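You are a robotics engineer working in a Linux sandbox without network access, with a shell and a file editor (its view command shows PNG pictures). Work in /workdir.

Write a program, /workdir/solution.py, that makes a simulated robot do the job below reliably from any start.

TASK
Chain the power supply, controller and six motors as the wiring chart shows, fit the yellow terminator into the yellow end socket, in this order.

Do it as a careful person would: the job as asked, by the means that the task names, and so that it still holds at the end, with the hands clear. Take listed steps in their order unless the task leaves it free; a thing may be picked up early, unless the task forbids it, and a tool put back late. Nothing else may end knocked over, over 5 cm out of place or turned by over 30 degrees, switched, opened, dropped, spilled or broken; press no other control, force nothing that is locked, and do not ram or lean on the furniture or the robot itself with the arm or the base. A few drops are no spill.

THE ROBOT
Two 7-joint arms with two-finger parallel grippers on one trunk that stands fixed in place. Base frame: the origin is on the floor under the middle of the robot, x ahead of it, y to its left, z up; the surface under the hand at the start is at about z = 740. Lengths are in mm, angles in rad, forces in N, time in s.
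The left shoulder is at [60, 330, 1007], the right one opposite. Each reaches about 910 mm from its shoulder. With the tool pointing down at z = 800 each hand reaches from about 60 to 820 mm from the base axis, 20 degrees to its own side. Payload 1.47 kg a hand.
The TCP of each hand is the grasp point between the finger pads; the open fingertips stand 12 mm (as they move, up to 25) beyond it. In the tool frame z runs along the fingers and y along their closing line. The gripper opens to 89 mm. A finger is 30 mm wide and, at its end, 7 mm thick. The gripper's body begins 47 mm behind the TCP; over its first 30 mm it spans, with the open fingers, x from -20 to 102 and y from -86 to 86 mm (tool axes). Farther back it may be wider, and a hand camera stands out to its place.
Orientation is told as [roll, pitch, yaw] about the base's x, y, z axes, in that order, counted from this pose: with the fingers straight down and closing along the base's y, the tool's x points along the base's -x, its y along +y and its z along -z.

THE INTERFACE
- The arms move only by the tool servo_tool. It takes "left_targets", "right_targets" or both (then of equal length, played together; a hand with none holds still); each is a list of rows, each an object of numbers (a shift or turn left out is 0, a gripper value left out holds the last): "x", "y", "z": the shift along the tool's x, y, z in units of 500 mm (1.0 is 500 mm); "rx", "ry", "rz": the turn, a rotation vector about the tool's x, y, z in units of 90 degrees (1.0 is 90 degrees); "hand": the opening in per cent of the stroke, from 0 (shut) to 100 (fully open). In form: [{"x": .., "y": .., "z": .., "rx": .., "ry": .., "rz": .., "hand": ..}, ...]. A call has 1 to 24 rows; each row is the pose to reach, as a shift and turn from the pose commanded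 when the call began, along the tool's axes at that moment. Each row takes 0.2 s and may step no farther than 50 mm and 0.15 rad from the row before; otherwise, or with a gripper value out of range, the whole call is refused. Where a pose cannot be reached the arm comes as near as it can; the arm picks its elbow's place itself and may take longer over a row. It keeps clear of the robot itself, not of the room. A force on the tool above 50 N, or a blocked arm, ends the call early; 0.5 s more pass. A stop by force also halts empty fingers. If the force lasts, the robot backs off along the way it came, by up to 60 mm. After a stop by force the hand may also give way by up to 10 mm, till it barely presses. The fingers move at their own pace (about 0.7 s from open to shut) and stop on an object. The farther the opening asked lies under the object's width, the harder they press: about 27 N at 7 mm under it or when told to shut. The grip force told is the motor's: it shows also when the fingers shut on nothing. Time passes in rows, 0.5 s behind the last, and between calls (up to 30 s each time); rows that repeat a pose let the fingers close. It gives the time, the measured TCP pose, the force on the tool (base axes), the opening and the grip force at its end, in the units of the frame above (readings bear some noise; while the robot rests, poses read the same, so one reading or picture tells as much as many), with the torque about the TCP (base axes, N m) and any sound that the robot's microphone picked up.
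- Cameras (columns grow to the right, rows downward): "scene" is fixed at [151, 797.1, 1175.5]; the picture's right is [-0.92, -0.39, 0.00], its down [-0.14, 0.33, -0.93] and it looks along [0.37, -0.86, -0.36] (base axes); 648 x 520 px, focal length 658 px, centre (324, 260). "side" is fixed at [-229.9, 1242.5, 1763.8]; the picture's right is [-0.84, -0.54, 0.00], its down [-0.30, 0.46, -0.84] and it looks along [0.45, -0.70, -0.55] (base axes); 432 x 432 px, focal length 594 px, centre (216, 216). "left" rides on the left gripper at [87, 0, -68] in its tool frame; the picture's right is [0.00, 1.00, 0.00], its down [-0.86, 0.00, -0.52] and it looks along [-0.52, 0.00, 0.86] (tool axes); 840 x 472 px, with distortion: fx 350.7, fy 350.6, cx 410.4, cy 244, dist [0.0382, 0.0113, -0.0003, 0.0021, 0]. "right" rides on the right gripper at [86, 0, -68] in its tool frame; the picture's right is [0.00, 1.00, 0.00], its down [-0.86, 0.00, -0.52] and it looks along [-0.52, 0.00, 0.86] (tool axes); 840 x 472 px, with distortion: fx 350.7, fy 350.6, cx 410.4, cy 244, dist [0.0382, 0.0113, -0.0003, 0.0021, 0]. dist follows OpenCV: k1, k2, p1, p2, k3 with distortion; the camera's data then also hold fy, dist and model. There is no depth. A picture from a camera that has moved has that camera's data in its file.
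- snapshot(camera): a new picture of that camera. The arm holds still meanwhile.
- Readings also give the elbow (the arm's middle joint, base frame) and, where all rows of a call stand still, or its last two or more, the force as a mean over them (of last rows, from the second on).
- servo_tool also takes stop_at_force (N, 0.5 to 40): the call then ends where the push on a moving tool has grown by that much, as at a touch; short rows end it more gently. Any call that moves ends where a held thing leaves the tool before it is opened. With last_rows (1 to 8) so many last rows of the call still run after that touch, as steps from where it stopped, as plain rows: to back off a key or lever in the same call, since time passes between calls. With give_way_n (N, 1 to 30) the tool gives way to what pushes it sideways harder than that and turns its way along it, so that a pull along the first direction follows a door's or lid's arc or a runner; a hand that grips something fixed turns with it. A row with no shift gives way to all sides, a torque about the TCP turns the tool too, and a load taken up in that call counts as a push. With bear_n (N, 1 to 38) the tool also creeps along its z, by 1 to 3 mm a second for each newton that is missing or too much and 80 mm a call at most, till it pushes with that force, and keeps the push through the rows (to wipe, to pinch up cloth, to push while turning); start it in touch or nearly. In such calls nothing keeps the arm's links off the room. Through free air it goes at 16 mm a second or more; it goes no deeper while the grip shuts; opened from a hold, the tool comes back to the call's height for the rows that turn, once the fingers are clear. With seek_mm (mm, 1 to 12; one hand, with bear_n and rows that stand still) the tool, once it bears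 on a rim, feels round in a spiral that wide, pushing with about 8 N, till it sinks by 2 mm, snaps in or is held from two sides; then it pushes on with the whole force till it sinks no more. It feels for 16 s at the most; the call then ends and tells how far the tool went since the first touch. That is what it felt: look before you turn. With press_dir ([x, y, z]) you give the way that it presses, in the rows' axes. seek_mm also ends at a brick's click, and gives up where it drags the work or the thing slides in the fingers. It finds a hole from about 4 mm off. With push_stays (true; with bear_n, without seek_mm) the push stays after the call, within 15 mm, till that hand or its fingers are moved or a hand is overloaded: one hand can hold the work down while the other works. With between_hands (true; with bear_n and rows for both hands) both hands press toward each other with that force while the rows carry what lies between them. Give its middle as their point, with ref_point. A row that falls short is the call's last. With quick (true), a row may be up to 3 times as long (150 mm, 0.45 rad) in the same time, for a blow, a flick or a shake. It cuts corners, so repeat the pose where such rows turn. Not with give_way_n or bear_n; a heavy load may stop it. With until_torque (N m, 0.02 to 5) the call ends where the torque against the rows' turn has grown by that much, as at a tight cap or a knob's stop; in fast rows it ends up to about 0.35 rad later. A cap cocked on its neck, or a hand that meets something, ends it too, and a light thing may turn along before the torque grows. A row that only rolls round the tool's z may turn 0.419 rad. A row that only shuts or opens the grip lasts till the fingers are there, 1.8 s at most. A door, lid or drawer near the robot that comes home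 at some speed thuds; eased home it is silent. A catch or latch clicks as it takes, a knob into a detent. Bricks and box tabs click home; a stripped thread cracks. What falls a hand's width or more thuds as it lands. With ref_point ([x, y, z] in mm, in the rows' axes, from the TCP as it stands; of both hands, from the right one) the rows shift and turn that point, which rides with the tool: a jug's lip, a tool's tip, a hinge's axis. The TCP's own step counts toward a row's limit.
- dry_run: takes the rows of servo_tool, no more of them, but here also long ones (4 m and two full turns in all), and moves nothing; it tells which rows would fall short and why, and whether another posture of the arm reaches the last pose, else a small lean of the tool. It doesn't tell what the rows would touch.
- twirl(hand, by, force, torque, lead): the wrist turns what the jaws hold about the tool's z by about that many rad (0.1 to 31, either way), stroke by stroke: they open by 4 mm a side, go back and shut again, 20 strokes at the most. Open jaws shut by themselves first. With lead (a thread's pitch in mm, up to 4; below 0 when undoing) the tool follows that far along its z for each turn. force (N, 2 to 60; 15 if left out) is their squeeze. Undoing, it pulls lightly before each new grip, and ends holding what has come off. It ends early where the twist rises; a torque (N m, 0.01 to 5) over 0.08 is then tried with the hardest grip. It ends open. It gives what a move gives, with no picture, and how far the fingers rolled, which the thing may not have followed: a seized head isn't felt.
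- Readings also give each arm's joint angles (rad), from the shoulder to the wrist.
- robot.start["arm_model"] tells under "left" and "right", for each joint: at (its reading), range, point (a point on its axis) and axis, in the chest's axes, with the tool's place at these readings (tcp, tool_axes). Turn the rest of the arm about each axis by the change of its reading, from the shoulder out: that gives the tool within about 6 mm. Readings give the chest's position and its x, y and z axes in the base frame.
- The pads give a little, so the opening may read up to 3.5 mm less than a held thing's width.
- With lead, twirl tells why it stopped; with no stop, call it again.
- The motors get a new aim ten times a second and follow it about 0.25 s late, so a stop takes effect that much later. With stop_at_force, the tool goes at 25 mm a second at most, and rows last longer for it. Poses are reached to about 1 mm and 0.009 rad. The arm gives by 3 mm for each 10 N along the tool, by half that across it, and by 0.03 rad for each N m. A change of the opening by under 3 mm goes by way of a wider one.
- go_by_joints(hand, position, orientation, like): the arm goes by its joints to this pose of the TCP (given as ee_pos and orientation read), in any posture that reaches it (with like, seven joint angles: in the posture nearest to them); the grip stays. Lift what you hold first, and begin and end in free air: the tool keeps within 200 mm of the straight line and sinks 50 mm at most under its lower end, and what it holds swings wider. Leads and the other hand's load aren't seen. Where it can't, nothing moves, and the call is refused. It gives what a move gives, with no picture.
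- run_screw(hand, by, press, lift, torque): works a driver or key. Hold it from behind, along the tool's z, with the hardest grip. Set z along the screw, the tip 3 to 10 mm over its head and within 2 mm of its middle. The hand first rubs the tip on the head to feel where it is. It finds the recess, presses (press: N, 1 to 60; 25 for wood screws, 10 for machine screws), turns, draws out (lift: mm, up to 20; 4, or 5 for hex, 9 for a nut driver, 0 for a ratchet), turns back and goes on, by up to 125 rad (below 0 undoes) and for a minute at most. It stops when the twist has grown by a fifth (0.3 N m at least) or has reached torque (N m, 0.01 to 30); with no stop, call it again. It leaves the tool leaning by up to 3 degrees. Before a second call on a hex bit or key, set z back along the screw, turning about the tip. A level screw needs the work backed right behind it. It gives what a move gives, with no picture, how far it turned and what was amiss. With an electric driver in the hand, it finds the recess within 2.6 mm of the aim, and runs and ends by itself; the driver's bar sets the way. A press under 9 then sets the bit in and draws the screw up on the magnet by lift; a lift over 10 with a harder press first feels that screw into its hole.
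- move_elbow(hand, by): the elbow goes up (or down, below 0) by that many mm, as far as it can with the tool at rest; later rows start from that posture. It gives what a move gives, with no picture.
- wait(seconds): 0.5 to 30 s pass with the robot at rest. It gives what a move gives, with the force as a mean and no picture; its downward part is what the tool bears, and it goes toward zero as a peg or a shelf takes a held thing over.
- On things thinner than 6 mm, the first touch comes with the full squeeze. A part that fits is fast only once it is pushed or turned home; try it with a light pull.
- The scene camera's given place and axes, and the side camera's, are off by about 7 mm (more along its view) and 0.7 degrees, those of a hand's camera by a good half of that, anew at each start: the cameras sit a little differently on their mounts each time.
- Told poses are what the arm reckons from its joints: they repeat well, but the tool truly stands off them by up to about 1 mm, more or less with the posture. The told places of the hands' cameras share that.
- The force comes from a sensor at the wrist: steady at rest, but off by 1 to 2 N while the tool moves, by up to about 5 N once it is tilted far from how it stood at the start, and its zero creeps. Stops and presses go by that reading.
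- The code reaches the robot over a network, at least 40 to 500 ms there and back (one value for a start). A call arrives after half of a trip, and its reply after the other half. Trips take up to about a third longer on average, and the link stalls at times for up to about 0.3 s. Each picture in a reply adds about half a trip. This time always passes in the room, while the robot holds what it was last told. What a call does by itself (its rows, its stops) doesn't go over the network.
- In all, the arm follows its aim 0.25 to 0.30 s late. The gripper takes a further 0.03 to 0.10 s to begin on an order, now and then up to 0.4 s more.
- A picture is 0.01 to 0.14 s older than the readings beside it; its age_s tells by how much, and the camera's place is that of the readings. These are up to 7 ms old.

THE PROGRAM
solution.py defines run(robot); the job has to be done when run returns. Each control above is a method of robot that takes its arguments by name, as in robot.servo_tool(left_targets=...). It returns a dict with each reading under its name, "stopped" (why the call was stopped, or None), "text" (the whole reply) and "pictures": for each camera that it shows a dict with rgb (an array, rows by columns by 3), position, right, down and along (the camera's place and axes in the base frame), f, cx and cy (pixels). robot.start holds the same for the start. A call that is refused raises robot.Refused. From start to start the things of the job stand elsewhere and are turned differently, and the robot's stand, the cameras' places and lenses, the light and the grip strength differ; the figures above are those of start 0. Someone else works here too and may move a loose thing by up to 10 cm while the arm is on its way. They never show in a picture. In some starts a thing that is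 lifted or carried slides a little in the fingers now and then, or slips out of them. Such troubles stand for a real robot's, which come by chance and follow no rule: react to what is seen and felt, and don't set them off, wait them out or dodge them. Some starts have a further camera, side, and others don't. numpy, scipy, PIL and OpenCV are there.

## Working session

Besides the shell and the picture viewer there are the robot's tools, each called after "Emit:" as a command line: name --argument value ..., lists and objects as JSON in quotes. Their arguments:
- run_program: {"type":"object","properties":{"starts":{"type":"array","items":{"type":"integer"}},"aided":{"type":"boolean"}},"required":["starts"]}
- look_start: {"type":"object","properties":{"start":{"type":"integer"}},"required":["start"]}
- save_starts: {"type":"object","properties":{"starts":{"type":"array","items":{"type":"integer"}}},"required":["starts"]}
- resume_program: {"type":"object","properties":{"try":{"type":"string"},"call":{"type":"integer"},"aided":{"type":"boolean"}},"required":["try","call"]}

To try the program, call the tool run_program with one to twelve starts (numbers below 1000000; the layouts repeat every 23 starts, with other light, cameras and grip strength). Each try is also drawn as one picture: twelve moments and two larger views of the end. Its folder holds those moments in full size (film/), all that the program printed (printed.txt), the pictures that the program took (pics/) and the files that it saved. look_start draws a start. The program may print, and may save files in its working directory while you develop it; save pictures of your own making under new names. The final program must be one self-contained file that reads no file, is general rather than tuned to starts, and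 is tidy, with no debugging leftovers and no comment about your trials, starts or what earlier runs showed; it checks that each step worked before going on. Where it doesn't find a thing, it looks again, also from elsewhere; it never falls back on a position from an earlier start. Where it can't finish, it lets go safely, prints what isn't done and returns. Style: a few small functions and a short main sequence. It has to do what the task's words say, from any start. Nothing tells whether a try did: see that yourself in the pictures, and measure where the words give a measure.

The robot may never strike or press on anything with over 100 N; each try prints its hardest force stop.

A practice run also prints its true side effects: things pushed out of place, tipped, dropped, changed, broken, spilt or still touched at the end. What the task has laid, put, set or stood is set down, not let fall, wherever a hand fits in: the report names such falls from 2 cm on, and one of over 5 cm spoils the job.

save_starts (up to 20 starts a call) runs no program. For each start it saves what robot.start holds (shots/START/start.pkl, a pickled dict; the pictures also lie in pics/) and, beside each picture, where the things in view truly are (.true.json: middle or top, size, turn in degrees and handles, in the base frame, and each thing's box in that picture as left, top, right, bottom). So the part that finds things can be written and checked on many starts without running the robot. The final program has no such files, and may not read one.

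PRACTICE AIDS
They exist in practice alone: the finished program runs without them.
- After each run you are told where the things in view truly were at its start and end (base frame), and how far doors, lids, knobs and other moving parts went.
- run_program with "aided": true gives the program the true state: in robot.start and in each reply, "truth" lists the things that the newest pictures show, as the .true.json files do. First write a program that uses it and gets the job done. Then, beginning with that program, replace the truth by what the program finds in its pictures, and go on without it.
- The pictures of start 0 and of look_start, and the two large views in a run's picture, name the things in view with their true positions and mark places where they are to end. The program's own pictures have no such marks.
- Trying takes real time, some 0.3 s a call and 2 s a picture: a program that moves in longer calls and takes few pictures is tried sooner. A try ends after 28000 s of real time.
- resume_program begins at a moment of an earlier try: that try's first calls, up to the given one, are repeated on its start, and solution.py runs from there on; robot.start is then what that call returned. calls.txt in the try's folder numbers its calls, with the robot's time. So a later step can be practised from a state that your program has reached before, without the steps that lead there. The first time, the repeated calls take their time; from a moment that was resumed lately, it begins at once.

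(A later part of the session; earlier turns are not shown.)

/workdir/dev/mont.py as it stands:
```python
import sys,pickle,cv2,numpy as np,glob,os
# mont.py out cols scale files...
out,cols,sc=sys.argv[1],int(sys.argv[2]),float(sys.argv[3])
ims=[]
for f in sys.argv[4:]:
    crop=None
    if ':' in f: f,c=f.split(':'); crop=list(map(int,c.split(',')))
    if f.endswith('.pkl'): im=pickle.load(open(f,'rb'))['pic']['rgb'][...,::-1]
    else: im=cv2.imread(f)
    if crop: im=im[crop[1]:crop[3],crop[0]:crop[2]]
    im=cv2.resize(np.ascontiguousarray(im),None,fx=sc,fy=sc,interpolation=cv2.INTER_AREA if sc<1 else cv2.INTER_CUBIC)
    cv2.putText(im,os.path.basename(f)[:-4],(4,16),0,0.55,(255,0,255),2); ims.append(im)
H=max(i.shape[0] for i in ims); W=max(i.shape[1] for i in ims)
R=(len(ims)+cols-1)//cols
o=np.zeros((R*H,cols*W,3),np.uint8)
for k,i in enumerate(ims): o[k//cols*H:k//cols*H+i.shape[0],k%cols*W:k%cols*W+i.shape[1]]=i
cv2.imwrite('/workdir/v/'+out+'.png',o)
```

Emit:
run_program --starts '[77,78,79,80,81,82,83,86,90,104,134,157]'

```text
start 77: the program ran to its end; ended at 1420 s after 640 calls; force stops 0; side effects: none; picture: runs/036_start77/film.png
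truly, at the start (base frame, mm): red lead middle [442.0, 375.0, 743.0]; red plug middle [333.0, 400.0, 746.0], turned -103.0 degrees; red plug middle [552.0, 351.0, 746.0], turned -103.0 degrees; blue lead middle [447.0, 272.0, 743.0]; blue plug middle [337.0, 254.0, 746.0], turned -81.0 degrees; blue plug middle [557.0, 290.0, 746.0], turned -81.0 degrees; blue lead middle [541.0, 302.0, 743.0]; blue plug middle [430.0, 290.0, 746.0], turned -84.0 degrees; blue plug middle [652.0, 314.0, 746.0], turned -84.0 degrees; blue lead middle [568.0, 244.0, 743.0]; blue plug middle [457.0, 234.0, 746.0], turned -85.0 degrees; blue plug middle [679.0, 254.0, 746.0], turned -85.0 degrees; blue lead middle [447.0, -215.0, 743.0]; blue plug middle [336.0, -209.0, 746.0], turned -93.0 degrees; blue plug middle [559.0, -218.0, 746.0], turned -89.0 degrees; blue lead middle [537.0, -289.0, 743.0]
truly, at the end (base frame, mm): red lead middle [497.0, 151.0, 833.0]; red plug middle [446.0, 132.0, 793.0], turned -180.0 degrees; red plug middle [537.0, 131.0, 793.0], turned 180.0 degrees; blue lead middle [500.0, -49.0, 843.0]; blue plug middle [447.0, -48.0, 794.0], turned -180.0 degrees; blue plug middle [537.0, -82.0, 794.0], turned 180.0 degrees; blue lead middle [452.0, -108.0, 855.0]; blue plug middle [447.0, -82.0, 794.0], turned -178.0 degrees; blue plug middle [447.0, -138.0, 794.0], turned 179.0 degrees; blue lead middle [492.0, -133.0, 827.0]; blue plug middle [447.0, -172.0, 794.0], turned -179.0 degrees; blue plug middle [537.0, -138.0, 794.0], turned -180.0 degrees; blue lead middle [437.0, 69.0, 855.0]; blue plug middle [447.0, 42.0, 794.0], turned -1.0 degrees; blue plug middle [446.0, 98.0, 794.0], turned 1.0 degrees; blue lead middle [527.0, -12.0, 849.0]
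Setback in wire: the plug slipped out of the left hand
Setback in wire: a move fell short
Setback in wire: the plug slipped out of the left hand
Done: all plugs are in.

start 78: the program ran to its end; ended at 1381 s after 598 calls; force stops 0; side effects: none; picture: runs/036_start78/film.png
truly, at the start (base frame, mm): red lead middle [563.0, 338.0, 743.0]; red plug middle [451.0, 324.0, 746.0], turned -83.0 degrees; red plug middle [674.0, 352.0, 746.0], turned -83.0 degrees; blue lead middle [507.0, 296.0, 743.0]; blue plug middle [398.0, 270.0, 746.0], turned -77.0 degrees; blue plug middle [615.0, 321.0, 746.0], turned -77.0 degrees; blue lead middle [533.0, 217.0, 743.0]; blue plug middle [426.0, 188.0, 746.0], turned -75.0 degrees; blue plug middle [641.0, 246.0, 746.0], turned -75.0 degrees; blue lead middle [441.0, 142.0, 743.0]; blue plug middle [330.0, 135.0, 746.0], turned -86.0 degrees; blue plug middle [552.0, 149.0, 746.0], turned -86.0 degrees; blue lead middle [404.0, -269.0, 743.0]; blue plug middle [296.0, -246.0, 746.0], turned -111.0 degrees; blue plug middle [515.0, -278.0, 746.0], turned -94.0 degrees; blue lead middle [530.0, -333.0, 743.0]
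truly, at the end (base frame, mm): red lead middle [447.0, 101.0, 835.0]; red plug middle [396.0, 82.0, 793.0], turned -179.0 degrees; red plug middle [487.0, 81.0, 793.0], turned -178.0 degrees; blue lead middle [452.0, -97.0, 841.0]; blue plug middle [397.0, -98.0, 794.0], turned -179.0 degrees; blue plug middle [487.0, -131.0, 794.0], turned -179.0 degrees; blue lead middle [403.0, -155.0, 854.0]; blue plug middle [397.0, -132.0, 794.0], turned -179.0 degrees; blue plug middle [397.0, -188.0, 794.0], turned -179.0 degrees; blue lead middle [443.0, -185.0, 830.0]; blue plug middle [487.0, -188.0, 794.0], turned 1.0 degrees; blue plug middle [397.0, -222.0, 794.0], turned 1.0 degrees; blue lead middle [500.0, -82.0, 837.0]; blue plug middle [487.0, -41.0, 794.0], turned 1.0 degrees; blue plug middle [488.0, -98.0, 794.0], turned 1.0 degrees; blue lead middle [441.0, -37.0, 842.0]
Done: all plugs are in.

start 79: the program ran to its end; ended at 1476 s after 700 calls; force stops 0; side effects: none; picture: runs/036_start79/film.png
truly, at the start (base frame, mm): red lead middle [462.0, 407.0, 743.0]; red plug middle [352.0, 428.0, 746.0], turned -101.0 degrees; red plug middle [573.0, 386.0, 746.0], turned -101.0 degrees; blue lead middle [580.0, 451.0, 743.0]; blue plug middle [474.0, 485.0, 746.0], turned -108.0 degrees; blue plug middle [686.0, 416.0, 746.0], turned -108.0 degrees; blue lead middle [542.0, 347.0, 743.0]; blue plug middle [441.0, 303.0, 746.0], turned -60.0 degrees; blue plug middle [650.0, 363.0, 746.0], turned -92.0 degrees; blue lead middle [482.0, 356.0, 744.0]; blue plug middle [375.0, 386.0, 746.0], turned -99.0 degrees; blue plug middle [582.0, 308.0, 746.0], turned -120.0 degrees; blue lead middle [436.0, -171.0, 743.0]; blue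 plug middle [328.0, -196.0, 746.0], turned -77.0 degrees; blue plug middle [545.0, -145.0, 746.0], turned -77.0 degrees; blue lead middle [514.0, -183.0, 743.0]
truly, at the end (base frame, mm): red lead middle [498.0, 251.0, 835.0]; red plug middle [446.0, 232.0, 793.0], turned 179.0 degrees; red plug middle [537.0, 231.0, 793.0], turned -179.0 degrees; blue lead middle [453.0, -10.0, 855.0]; blue plug middle [447.0, 18.0, 794.0], turned -179.0 degrees; blue plug middle [447.0, -38.0, 794.0], turned -179.0 degrees; blue lead middle [491.0, -36.0, 816.0]; blue plug middle [537.0, -38.0, 794.0], turned 1.0 degrees; blue plug middle [447.0, -72.0, 794.0], turned 1.0 degrees; blue lead middle [501.0, 51.0, 842.0]; blue plug middle [447.0, 52.0, 794.0], turned -180.0 degrees; blue plug middle [537.0, 18.0, 794.0], turned -179.0 degrees; blue lead middle [441.0, 170.0, 855.0]; blue plug middle [447.0, 142.0, 794.0], turned 0.0 degrees; blue plug middle [447.0, 198.0, 794.0], turned 0.0 degrees; blue lead middle [491.0, 111.0, 841.0]
Setback in wire: the plug slipped out of the left hand
Setback in wire: the plug slipped out of the left hand
Setback in terminate: the plug slipped out of the right hand
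Done: all plugs are in.

start 80: the program ran to its end; ended at 1218 s after 573 calls; force stops 0; side effects: none; picture: runs/036_start80/film.png
truly, at the start (base frame, mm): red lead middle [478.0, 288.0, 743.0]; red plug middle [375.0, 333.0, 746.0], turned -114.0 degrees; red plug middle [579.0, 240.0, 746.0], turned -118.0 degrees; blue lead middle [444.0, 195.0, 745.0]; blue plug middle [341.0, 237.0, 746.0], turned -106.0 degrees; blue plug middle [537.0, 135.0, 746.0], turned -127.0 degrees; blue lead middle [574.0, 221.0, 743.0]; blue plug middle [464.0, 208.0, 746.0], turned -85.0 degrees; blue plug middle [684.0, 241.0, 746.0], turned -77.0 degrees; blue lead middle [497.0, 188.0, 743.0]; blue plug middle [388.0, 166.0, 746.0], turned -75.0 degrees; blue plug middle [606.0, 187.0, 746.0], turned -99.0 degrees; blue lead middle [486.0, -304.0, 745.0]; blue plug middle [376.0, -321.0, 746.0], turned -82.0 degrees; blue plug middle [596.0, -287.0, 746.0], turned -82.0 degrees; blue lead middle [454.0, -299.0, 743.0]
truly, at the end (base frame, mm): red lead middle [497.0, 101.0, 835.0]; red plug middle [446.0, 82.0, 793.0], turned -179.0 degrees; red plug middle [537.0, 81.0, 793.0], turned -179.0 degrees; blue lead middle [501.0, -98.0, 842.0]; blue plug middle [447.0, -98.0, 794.0], turned -180.0 degrees; blue plug middle [537.0, -132.0, 794.0], turned -179.0 degrees; blue lead middle [452.0, -156.0, 855.0]; blue plug middle [447.0, -132.0, 794.0], turned -180.0 degrees; blue plug middle [447.0, -188.0, 794.0], turned -178.0 degrees; blue lead middle [494.0, -185.0, 830.0]; blue plug middle [537.0, -188.0, 794.0], turned 1.0 degrees; blue plug middle [447.0, -222.0, 794.0], turned 2.0 degrees; blue lead middle [550.0, -87.0, 834.0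]; blue plug middle [537.0, -42.0, 793.0], turned 0.0 degrees; blue plug middle [537.0, -98.0, 794.0], turned 1.0 degrees; blue lead middle [442.0, 23.0, 855.0]
Done: all plugs are in.

start 81: the program ran to its end; ended at 1373 s after 593 calls; force stops 0; side effects: none; picture: runs/036_start81/film.png
truly, at the start (base frame, mm): red lead middle [495.0, 408.0, 743.0]; red plug middle [383.0, 420.0, 746.0], turned -96.0 degrees; red plug middle [607.0, 395.0, 746.0], turned -96.0 degrees; blue lead middle [465.0, 355.0, 743.0]; blue plug middle [354.0, 370.0, 746.0], turned -98.0 degrees; blue plug middle [575.0, 339.0, 746.0], turned -98.0 degrees; blue lead middle [457.0, 305.0, 743.0]; blue plug middle [349.0, 329.0, 746.0], turned -102.0 degrees; blue plug middle [566.0, 281.0, 746.0], turned -102.0 degrees; blue lead middle [374.0, 300.0, 743.0]; blue plug middle [274.0, 349.0, 746.0], turned -116.0 degrees; blue plug middle [474.0, 251.0, 746.0], turned -116.0 degrees; blue lead middle [384.0, -189.0, 743.0]; blue plug middle [272.0, -188.0, 746.0], turned -91.0 degrees; blue plug middle [495.0, -192.0, 746.0], turned -91.0 degrees; blue lead middle [352.0, -281.0, 743.0]
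truly, at the end (base frame, mm): red lead middle [399.0, 201.0, 831.0]; red plug middle [346.0, 182.0, 793.0], turned 180.0 degrees; red plug middle [437.0, 181.0, 793.0], turned -179.0 degrees; blue lead middle [401.0, 1.0, 842.0]; blue plug middle [347.0, 2.0, 794.0], turned 180.0 degrees; blue plug middle [437.0, -32.0, 794.0], turned -179.0 degrees; blue lead middle [393.0, -84.0, 828.0]; blue plug middle [347.0, -122.0, 794.0], turned -179.0 degrees; blue plug middle [437.0, -88.0, 794.0], turned 180.0 degrees; blue lead middle [353.0, -61.0, 855.0]; blue plug middle [347.0, -32.0, 794.0], turned -179.0 degrees; blue plug middle [347.0, -88.0, 794.0], turned -180.0 degrees; blue lead middle [342.0, 122.0, 855.0]; blue plug middle [347.0, 92.0, 794.0], turned 0.0 degrees; blue plug middle [347.0, 148.0, 794.0], turned 0.0 degrees; blue lead middle [450.0, 14.0, 834.0]
Done: all plugs are in.

start 82: the program ran to its end; ended at 1407 s after 641 calls; force stops 0; side effects: none; picture: runs/036_start82/film.png
truly, at the start (base frame, mm): red lead middle [596.0, 429.0, 743.0]; red plug middle [483.0, 437.0, 746.0], turned -94.0 degrees; red plug middle [708.0, 420.0, 746.0], turned -94.0 degrees; blue lead middle [653.0, 338.0, 743.0]; blue plug middle [542.0, 335.0, 746.0], turned -89.0 degrees; blue plug middle [765.0, 340.0, 746.0], turned -89.0 degrees; blue lead middle [574.0, 357.0, 743.0]; blue plug middle [463.0, 345.0, 746.0], turned -84.0 degrees; blue plug middle [685.0, 367.0, 746.0], turned -84.0 degrees; blue lead middle [487.0, 253.0, 743.0]; blue plug middle [375.0, 255.0, 746.0], turned -91.0 degrees; blue plug middle [598.0, 250.0, 746.0], turned -91.0 degrees; blue lead middle [626.0, -204.0, 743.0]; blue plug middle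 [519.0, -171.0, 746.0], turned -107.0 degrees; blue plug middle [732.0, -236.0, 746.0], turned -107.0 degrees; blue lead middle [660.0, -273.0, 743.0]
truly, at the end (base frame, mm): red lead middle [548.0, 201.0, 836.0]; red plug middle [496.0, 182.0, 793.0], turned -180.0 degrees; red plug middle [587.0, 181.0, 793.0], turned -179.0 degrees; blue lead middle [503.0, -62.0, 855.0]; blue plug middle [497.0, -33.0, 794.0], turned -180.0 degrees; blue plug middle [498.0, -88.0, 794.0], turned 180.0 degrees; blue lead middle [551.0, 0.0, 843.0]; blue plug middle [497.0, 2.0, 794.0], turned -179.0 degrees; blue plug middle [587.0, -32.0, 794.0], turned 180.0 degrees; blue lead middle [539.0, -90.0, 810.0]; blue plug middle [496.0, -122.0, 794.0], turned 178.0 degrees; blue plug middle [587.0, -88.0, 794.0], turned -180.0 degrees; blue lead middle [599.0, 13.0, 835.0]; blue plug middle [587.0, 58.0, 794.0], turned 0.0 degrees; blue plug middle [587.0, 2.0, 794.0], turned 2.0 degrees; blue lead middle [541.0, 60.0, 841.0]
Setback in wire: the plug slipped out of the left hand
Setback in wire: a move was cut short: stopped in row 19 (right hand): the force on the tool changed by as much as was asked; the commanded pose now lies on the row's line, as far along as the tool got
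Setback in terminate: the right fingers shut to 0.0 mm, which is not a plug
Setback in terminate: the plug slipped out of the right hand
Done: all plugs are in.

start 83: the program ran to its end; ended at 1290 s after 599 calls; force stops 0; side effects: none; picture: runs/036_start83/film.png
truly, at the start (base frame, mm): red lead middle [400.0, 393.0, 743.0]; red plug middle [288.0, 400.0, 746.0], turned -93.0 degrees; red plug middle [513.0, 386.0, 746.0], turned -93.0 degrees; blue lead middle [447.0, 316.0, 743.0]; blue plug middle [336.0, 302.0, 746.0], turned -83.0 degrees; blue plug middle [557.0, 331.0, 746.0], turned -83.0 degrees; blue lead middle [545.0, 236.0, 743.0]; blue plug middle [434.0, 242.0, 746.0], turned -94.0 degrees; blue plug middle [657.0, 228.0, 746.0], turned -94.0 degrees; blue lead middle [399.0, 206.0, 743.0]; blue plug middle [288.0, 197.0, 746.0], turned -86.0 degrees; blue plug middle [510.0, 214.0, 746.0], turned -86.0 degrees; blue lead middle [386.0, -267.0, 743.0]; blue plug middle [275.0, -272.0, 746.0], turned -87.0 degrees; blue plug middle [498.0, -262.0, 746.0], turned -87.0 degrees; blue lead middle [560.0, -310.0, 743.0]
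truly, at the end (base frame, mm): red lead middle [448.0, 149.0, 833.0]; red plug middle [396.0, 132.0, 793.0], turned -179.0 degrees; red plug middle [487.0, 131.0, 793.0], turned -179.0 degrees; blue lead middle [452.0, -49.0, 842.0]; blue plug middle [397.0, -48.0, 794.0], turned -179.0 degrees; blue plug middle [487.0, -82.0, 794.0], turned -179.0 degrees; blue lead middle [403.0, -106.0, 855.0]; blue plug middle [397.0, -82.0, 794.0], turned -179.0 degrees; blue plug middle [397.0, -138.0, 794.0], turned -179.0 degrees; blue lead middle [443.0, -135.0, 831.0]; blue plug middle [487.0, -138.0, 794.0], turned 0.0 degrees; blue plug middle [396.0, -172.0, 794.0], turned 1.0 degrees; blue lead middle [501.0, -34.0, 835.0]; blue plug middle [487.0, -48.0, 794.0], turned -179.0 degrees; blue plug middle [487.0, 9.0, 794.0], turned -179.0 degrees; blue lead middle [441.0, 11.0, 842.0]
Done: all plugs are in.

start 86: the program ran to its end; ended at 1307 s after 629 calls; force stops 0; side effects: none; picture: runs/036_start86/film.png
truly, at the start (base frame, mm): red lead middle [685.0, 307.0, 743.0]; red plug middle [584.0, 358.0, 746.0], turned -117.0 degrees; red plug middle [785.0, 256.0, 746.0], turned -117.0 degrees; blue lead middle [606.0, 258.0, 743.0]; blue plug middle [495.0, 253.0, 746.0], turned -87.0 degrees; blue plug middle [717.0, 264.0, 746.0], turned -87.0 degrees; blue lead middle [605.0, 223.0, 743.0]; blue plug middle [494.0, 217.0, 746.0], turned -87.0 degrees; blue plug middle [717.0, 228.0, 746.0], turned -87.0 degrees; blue lead middle [656.0, 167.0, 743.0]; blue plug middle [546.0, 149.0, 746.0], turned -81.0 degrees; blue plug middle [766.0, 185.0, 746.0], turned -81.0 degrees; blue lead middle [720.0, -300.0, 743.0]; blue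 plug middle [610.0, -319.0, 746.0], turned -79.0 degrees; blue plug middle [831.0, -284.0, 746.0], turned -81.0 degrees; blue lead middle [595.0, -296.0, 747.0]
truly, at the end (base frame, mm): red lead middle [648.0, 101.0, 833.0]; red plug middle [596.0, 82.0, 793.0], turned -179.0 degrees; red plug middle [687.0, 81.0, 793.0], turned -178.0 degrees; blue lead middle [602.0, -156.0, 854.0]; blue plug middle [597.0, -132.0, 794.0], turned -180.0 degrees; blue plug middle [597.0, -188.0, 794.0], turned -178.0 degrees; blue lead middle [649.0, -100.0, 844.0]; blue plug middle [597.0, -98.0, 794.0], turned -180.0 degrees; blue plug middle [687.0, -132.0, 794.0], turned -179.0 degrees; blue lead middle [643.0, -183.0, 828.0]; blue plug middle [597.0, -222.0, 794.0], turned -180.0 degrees; blue plug middle [687.0, -187.0, 794.0], turned -179.0 degrees; blue lead middle [698.0, -85.0, 837.0]; blue plug middle [687.0, -41.0, 794.0], turned 0.0 degrees; blue plug middle [687.0, -98.0, 794.0], turned 0.0 degrees; blue lead middle [606.0, 21.0, 853.0]
Setback in wire: a move fell short
Setback in terminate: the right fingers shut to 0.0 mm, which is not a plug
Done: all plugs are in.

start 90: the program ran to its end; ended at 1307 s after 580 calls; force stops 0; side effects: none; picture: runs/036_start90/film.png
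truly, at the start (base frame, mm): red lead middle [493.0, 459.0, 743.0]; red plug middle [388.0, 419.0, 746.0], turned -69.0 degrees; red plug middle [598.0, 499.0, 746.0], turned -69.0 degrees; blue lead middle [538.0, 382.0, 743.0]; blue plug middle [427.0, 381.0, 746.0], turned -90.0 degrees; blue plug middle [650.0, 382.0, 746.0], turned -90.0 degrees; blue lead middle [560.0, 332.0, 743.0]; blue plug middle [449.0, 324.0, 746.0], turned -86.0 degrees; blue plug middle [671.0, 339.0, 746.0], turned -86.0 degrees; blue lead middle [586.0, 250.0, 743.0]; blue plug middle [475.0, 250.0, 746.0], turned -91.0 degrees; blue plug middle [698.0, 248.0, 746.0], turned -91.0 degrees; blue lead middle [650.0, -236.0, 743.0]; blue plug middle [552.0, -181.0, 746.0], turned -120.0 degrees; blue plug middle [746.0, -292.0, 746.0], turned -120.0 degrees; blue lead middle [682.0, -190.0, 744.0]
truly, at the end (base frame, mm): red lead middle [548.0, 201.0, 835.0]; red plug middle [496.0, 182.0, 793.0], turned -180.0 degrees; red plug middle [587.0, 181.0, 793.0], turned -178.0 degrees; blue lead middle [553.0, 1.0, 842.0]; blue plug middle [497.0, 2.0, 794.0], turned -179.0 degrees; blue plug middle [587.0, -32.0, 794.0], turned -180.0 degrees; blue lead middle [503.0, -57.0, 855.0]; blue plug middle [497.0, -32.0, 794.0], turned -179.0 degrees; blue plug middle [497.0, -88.0, 794.0], turned -180.0 degrees; blue lead middle [543.0, -83.0, 830.0]; blue plug middle [587.0, -88.0, 794.0], turned 1.0 degrees; blue plug middle [497.0, -122.0, 794.0], turned 0.0 degrees; blue lead middle [541.0, 60.0, 841.0]; blue plug middle [587.0, 92.0, 794.0], turned 1.0 degrees; blue plug middle [497.0, 58.0, 794.0], turned 1.0 degrees; blue lead middle [600.0, 15.0, 835.0]
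Done: all plugs are in.

start 104: the program ran to its end; ended at 1314 s after 600 calls; force stops 0; side effects: none; picture: runs/036_start104/film.png
truly, at the start (base frame, mm): red lead middle [495.0, 408.0, 743.0]; red plug middle [383.0, 420.0, 746.0], turned -96.0 degrees; red plug middle [607.0, 395.0, 746.0], turned -96.0 degrees; blue lead middle [465.0, 355.0, 743.0]; blue plug middle [354.0, 370.0, 746.0], turned -98.0 degrees; blue plug middle [575.0, 339.0, 746.0], turned -98.0 degrees; blue lead middle [457.0, 305.0, 743.0]; blue plug middle [349.0, 329.0, 746.0], turned -102.0 degrees; blue plug middle [566.0, 281.0, 746.0], turned -102.0 degrees; blue lead middle [374.0, 300.0, 743.0]; blue plug middle [274.0, 349.0, 746.0], turned -116.0 degrees; blue plug middle [474.0, 251.0, 746.0], turned -116.0 degrees; blue lead middle [384.0, -189.0, 743.0]; blue plug middle [272.0, -188.0, 746.0], turned -91.0 degrees; blue plug middle [495.0, -192.0, 746.0], turned -91.0 degrees; blue lead middle [352.0, -281.0, 743.0]
truly, at the end (base frame, mm): red lead middle [398.0, 201.0, 831.0]; red plug middle [346.0, 182.0, 793.0], turned -179.0 degrees; red plug middle [437.0, 181.0, 793.0], turned -178.0 degrees; blue lead middle [400.0, 1.0, 843.0]; blue plug middle [347.0, 2.0, 794.0], turned -178.0 degrees; blue plug middle [437.0, -32.0, 794.0], turned -179.0 degrees; blue lead middle [392.0, -84.0, 829.0]; blue plug middle [347.0, -122.0, 794.0], turned -179.0 degrees; blue plug middle [437.0, -88.0, 794.0], turned -179.0 degrees; blue lead middle [352.0, -59.0, 855.0]; blue plug middle [347.0, -32.0, 794.0], turned 178.0 degrees; blue plug middle [347.0, -88.0, 794.0], turned -180.0 degrees; blue lead middle [342.0, 122.0, 855.0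]; blue plug middle [347.0, 92.0, 794.0], turned -1.0 degrees; blue plug middle [347.0, 148.0, 794.0], turned 1.0 degrees; blue lead middle [450.0, 14.0, 835.0]
Done: all plugs are in.

start 134: the program ran to its end; ended at 1224 s after 588 calls; force stops 0; side effects: none; picture: runs/036_start134/film.png
truly, at the start (base frame, mm): red lead middle [403.0, 491.0, 743.0]; red plug middle [298.0, 450.0, 746.0], turned -69.0 degrees; red plug middle [508.0, 532.0, 746.0], turned -69.0 degrees; blue lead middle [535.0, 435.0, 743.0]; blue plug middle [428.0, 407.0, 746.0], turned -75.0 degrees; blue plug middle [643.0, 463.0, 746.0], turned -75.0 degrees; blue lead middle [477.0, 391.0, 743.0]; blue plug middle [367.0, 369.0, 746.0], turned -79.0 degrees; blue plug middle [586.0, 411.0, 746.0], turned -79.0 degrees; blue lead middle [400.0, 340.0, 743.0]; blue plug middle [291.0, 364.0, 746.0], turned -102.0 degrees; blue plug middle [508.0, 316.0, 746.0], turned -102.0 degrees; blue lead middle [396.0, -155.0, 745.0]; blue plug middle [284.0, -150.0, 746.0], turned -94.0 degrees; blue plug middle [507.0, -153.0, 747.0], turned -85.0 degrees; blue lead middle [502.0, -174.0, 743.0]
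truly, at the end (base frame, mm): red lead middle [447.0, 250.0, 834.0]; red plug middle [396.0, 232.0, 793.0], turned -179.0 degrees; red plug middle [487.0, 231.0, 793.0], turned 180.0 degrees; blue lead middle [451.0, 52.0, 842.0]; blue plug middle [397.0, 52.0, 794.0], turned -179.0 degrees; blue plug middle [487.0, 18.0, 794.0], turned -180.0 degrees; blue lead middle [403.0, -5.0, 855.0]; blue plug middle [397.0, 18.0, 794.0], turned -179.0 degrees; blue plug middle [397.0, -37.0, 794.0], turned -180.0 degrees; blue lead middle [442.0, -35.0, 831.0]; blue plug middle [397.0, -72.0, 794.0], turned -179.0 degrees; blue plug middle [487.0, -38.0, 794.0], turned 180.0 degrees; blue lead middle [392.0, 171.0, 855.0]; blue plug middle [397.0, 142.0, 794.0], turned 1.0 degrees; blue plug middle [397.0, 198.0, 794.0], turned 0.0 degrees; blue lead middle [499.0, 64.0, 835.0]
Done: all plugs are in.

start 157: the program ran to its end; ended at 1214 s after 593 calls; force stops 0; side effects: none; picture: runs/036_start157/film.png
truly, at the start (base frame, mm): red lead middle [403.0, 491.0, 743.0]; red plug middle [298.0, 450.0, 746.0], turned -69.0 degrees; red plug middle [508.0, 532.0, 746.0], turned -69.0 degrees; blue lead middle [535.0, 435.0, 743.0]; blue plug middle [428.0, 407.0, 746.0], turned -75.0 degrees; blue plug middle [643.0, 463.0, 746.0], turned -75.0 degrees; blue lead middle [477.0, 391.0, 743.0]; blue plug middle [367.0, 369.0, 746.0], turned -79.0 degrees; blue plug middle [586.0, 411.0, 746.0], turned -79.0 degrees; blue lead middle [400.0, 340.0, 743.0]; blue plug middle [291.0, 364.0, 746.0], turned -102.0 degrees; blue plug middle [508.0, 316.0, 746.0], turned -102.0 degrees; blue lead middle [396.0, -155.0, 745.0]; blue plug middle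 [284.0, -150.0, 746.0], turned -94.0 degrees; blue plug middle [507.0, -153.0, 747.0], turned -85.0 degrees; blue lead middle [502.0, -174.0, 743.0]
truly, at the end (base frame, mm): red lead middle [447.0, 251.0, 832.0]; red plug middle [396.0, 232.0, 793.0], turned -179.0 degrees; red plug middle [487.0, 231.0, 793.0], turned -178.0 degrees; blue lead middle [451.0, 52.0, 842.0]; blue plug middle [397.0, 52.0, 794.0], turned -179.0 degrees; blue plug middle [487.0, 18.0, 794.0], turned -179.0 degrees; blue lead middle [402.0, -7.0, 855.0]; blue plug middle [397.0, 18.0, 794.0], turned -179.0 degrees; blue plug middle [397.0, -38.0, 794.0], turned -179.0 degrees; blue lead middle [443.0, -36.0, 830.0]; blue plug middle [397.0, -72.0, 794.0], turned -179.0 degrees; blue plug middle [487.0, -38.0, 794.0], turned -179.0 degrees; blue lead middle [392.0, 172.0, 855.0]; blue plug middle [397.0, 142.0, 794.0], turned 1.0 degrees; blue plug middle [397.0, 198.0, 794.0], turned -1.0 degrees; blue lead middle [499.0, 66.0, 836.0]
Done: all plugs are in.
```

```bash
cd /workdir; F=""; for s in 77 78 79 80 81 82 83 86 90 104 134 157; do f=$(ls runs/036_start$s/pics/*right*.png | tail -1); cp $f v/s$s.png; F="$F v/s$s.png:170,90,610,330"; done; python3 dev/mont.py end36 3 1.4 $F; cat runs/036_start*/printed.txt | cut -c1-70 | sort | uniq -c; cmp solution.py runs/036_start77/solution.py && echo same
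```

```text
     12 Done: all plugs are in.
      2 Setback in terminate: the plug slipped out of the right hand
      2 Setback in terminate: the right fingers shut to 0.0 mm, which is not a
      2 Setback in wire: a move fell short
      1 Setback in wire: a move was cut short: stopped in row 19 (right hand):
      5 Setback in wire: the plug slipped out of the left hand
same
```

View /workdir/v/end36.png

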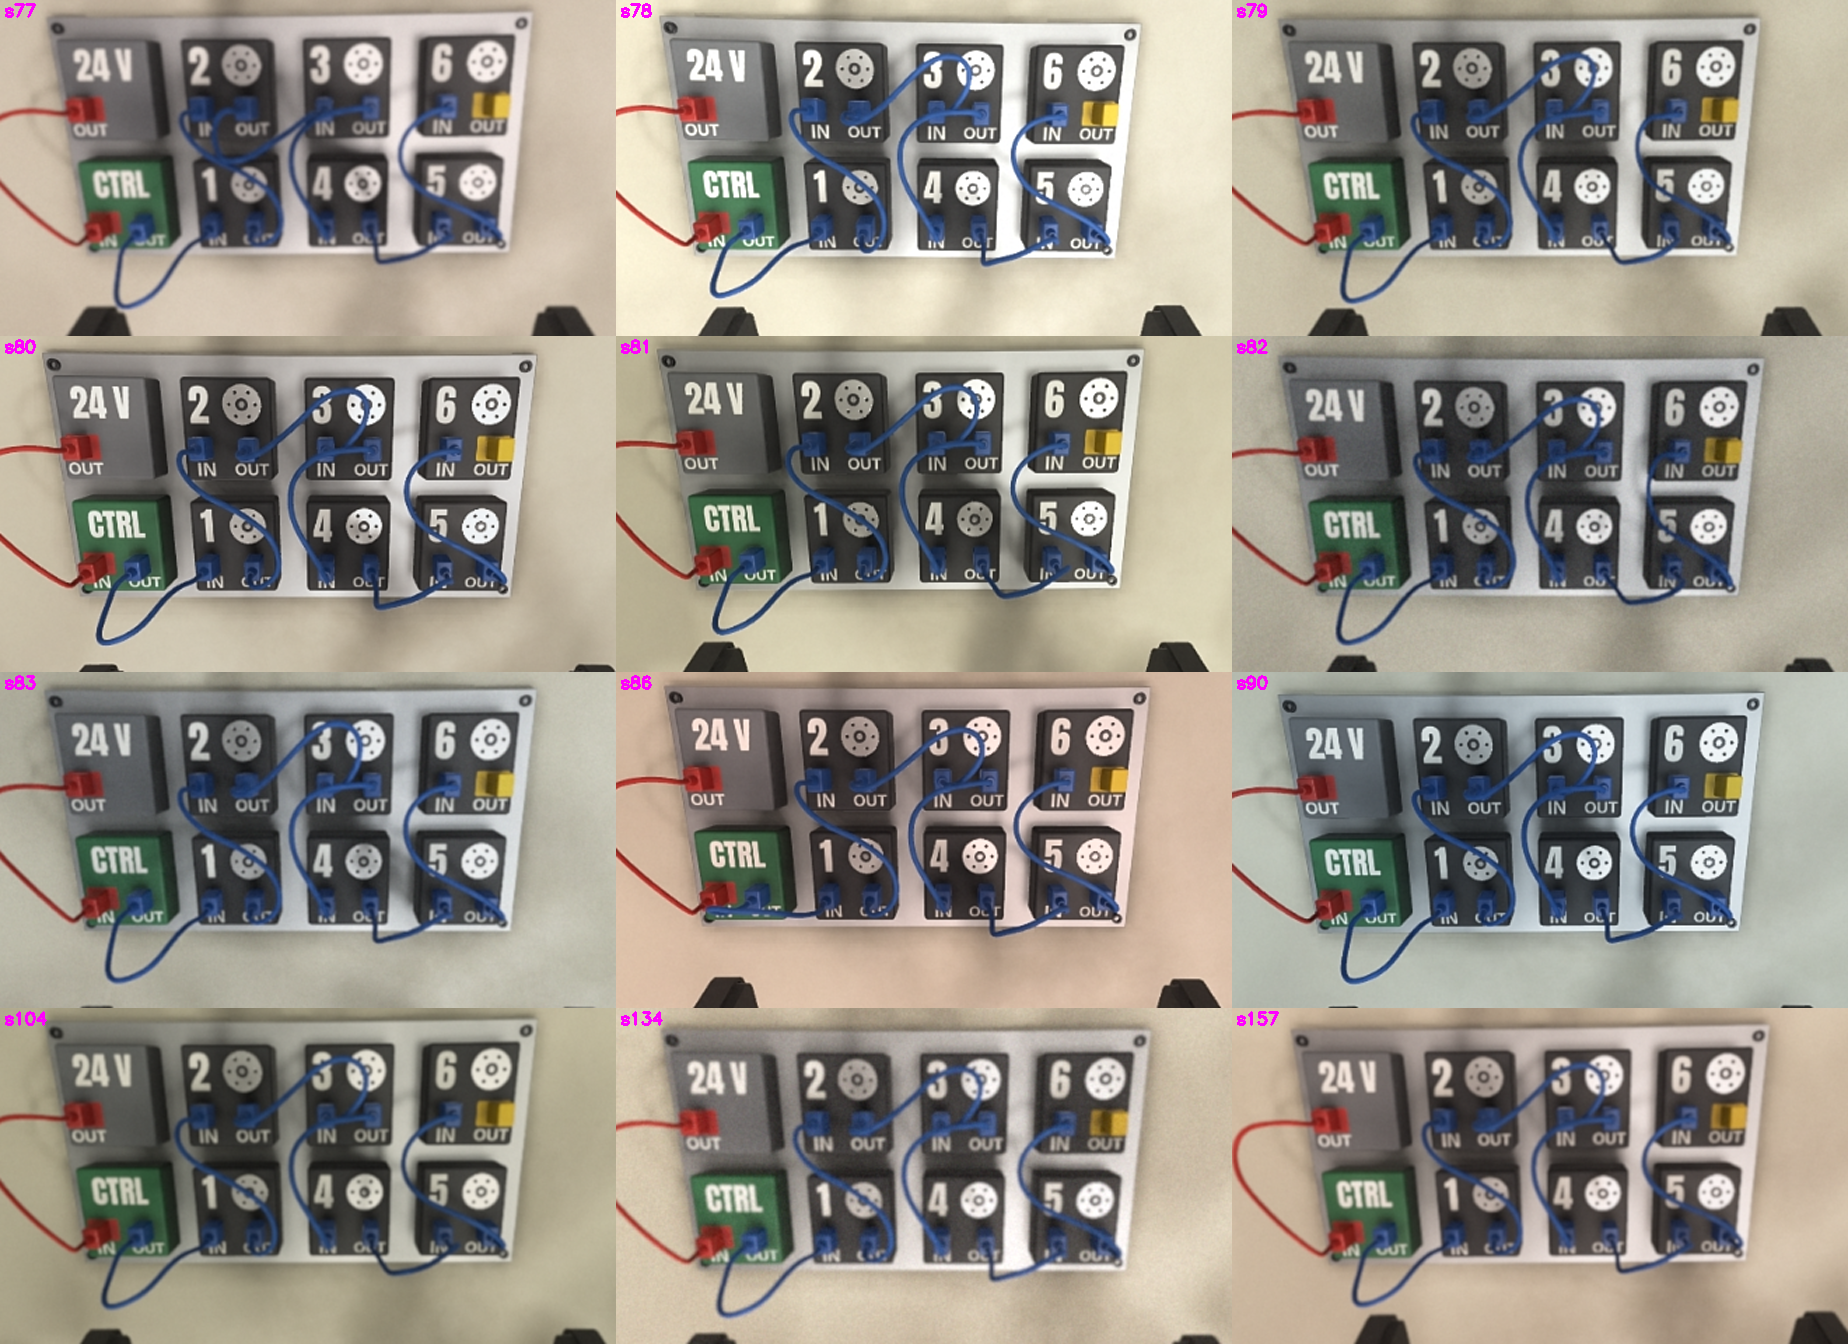

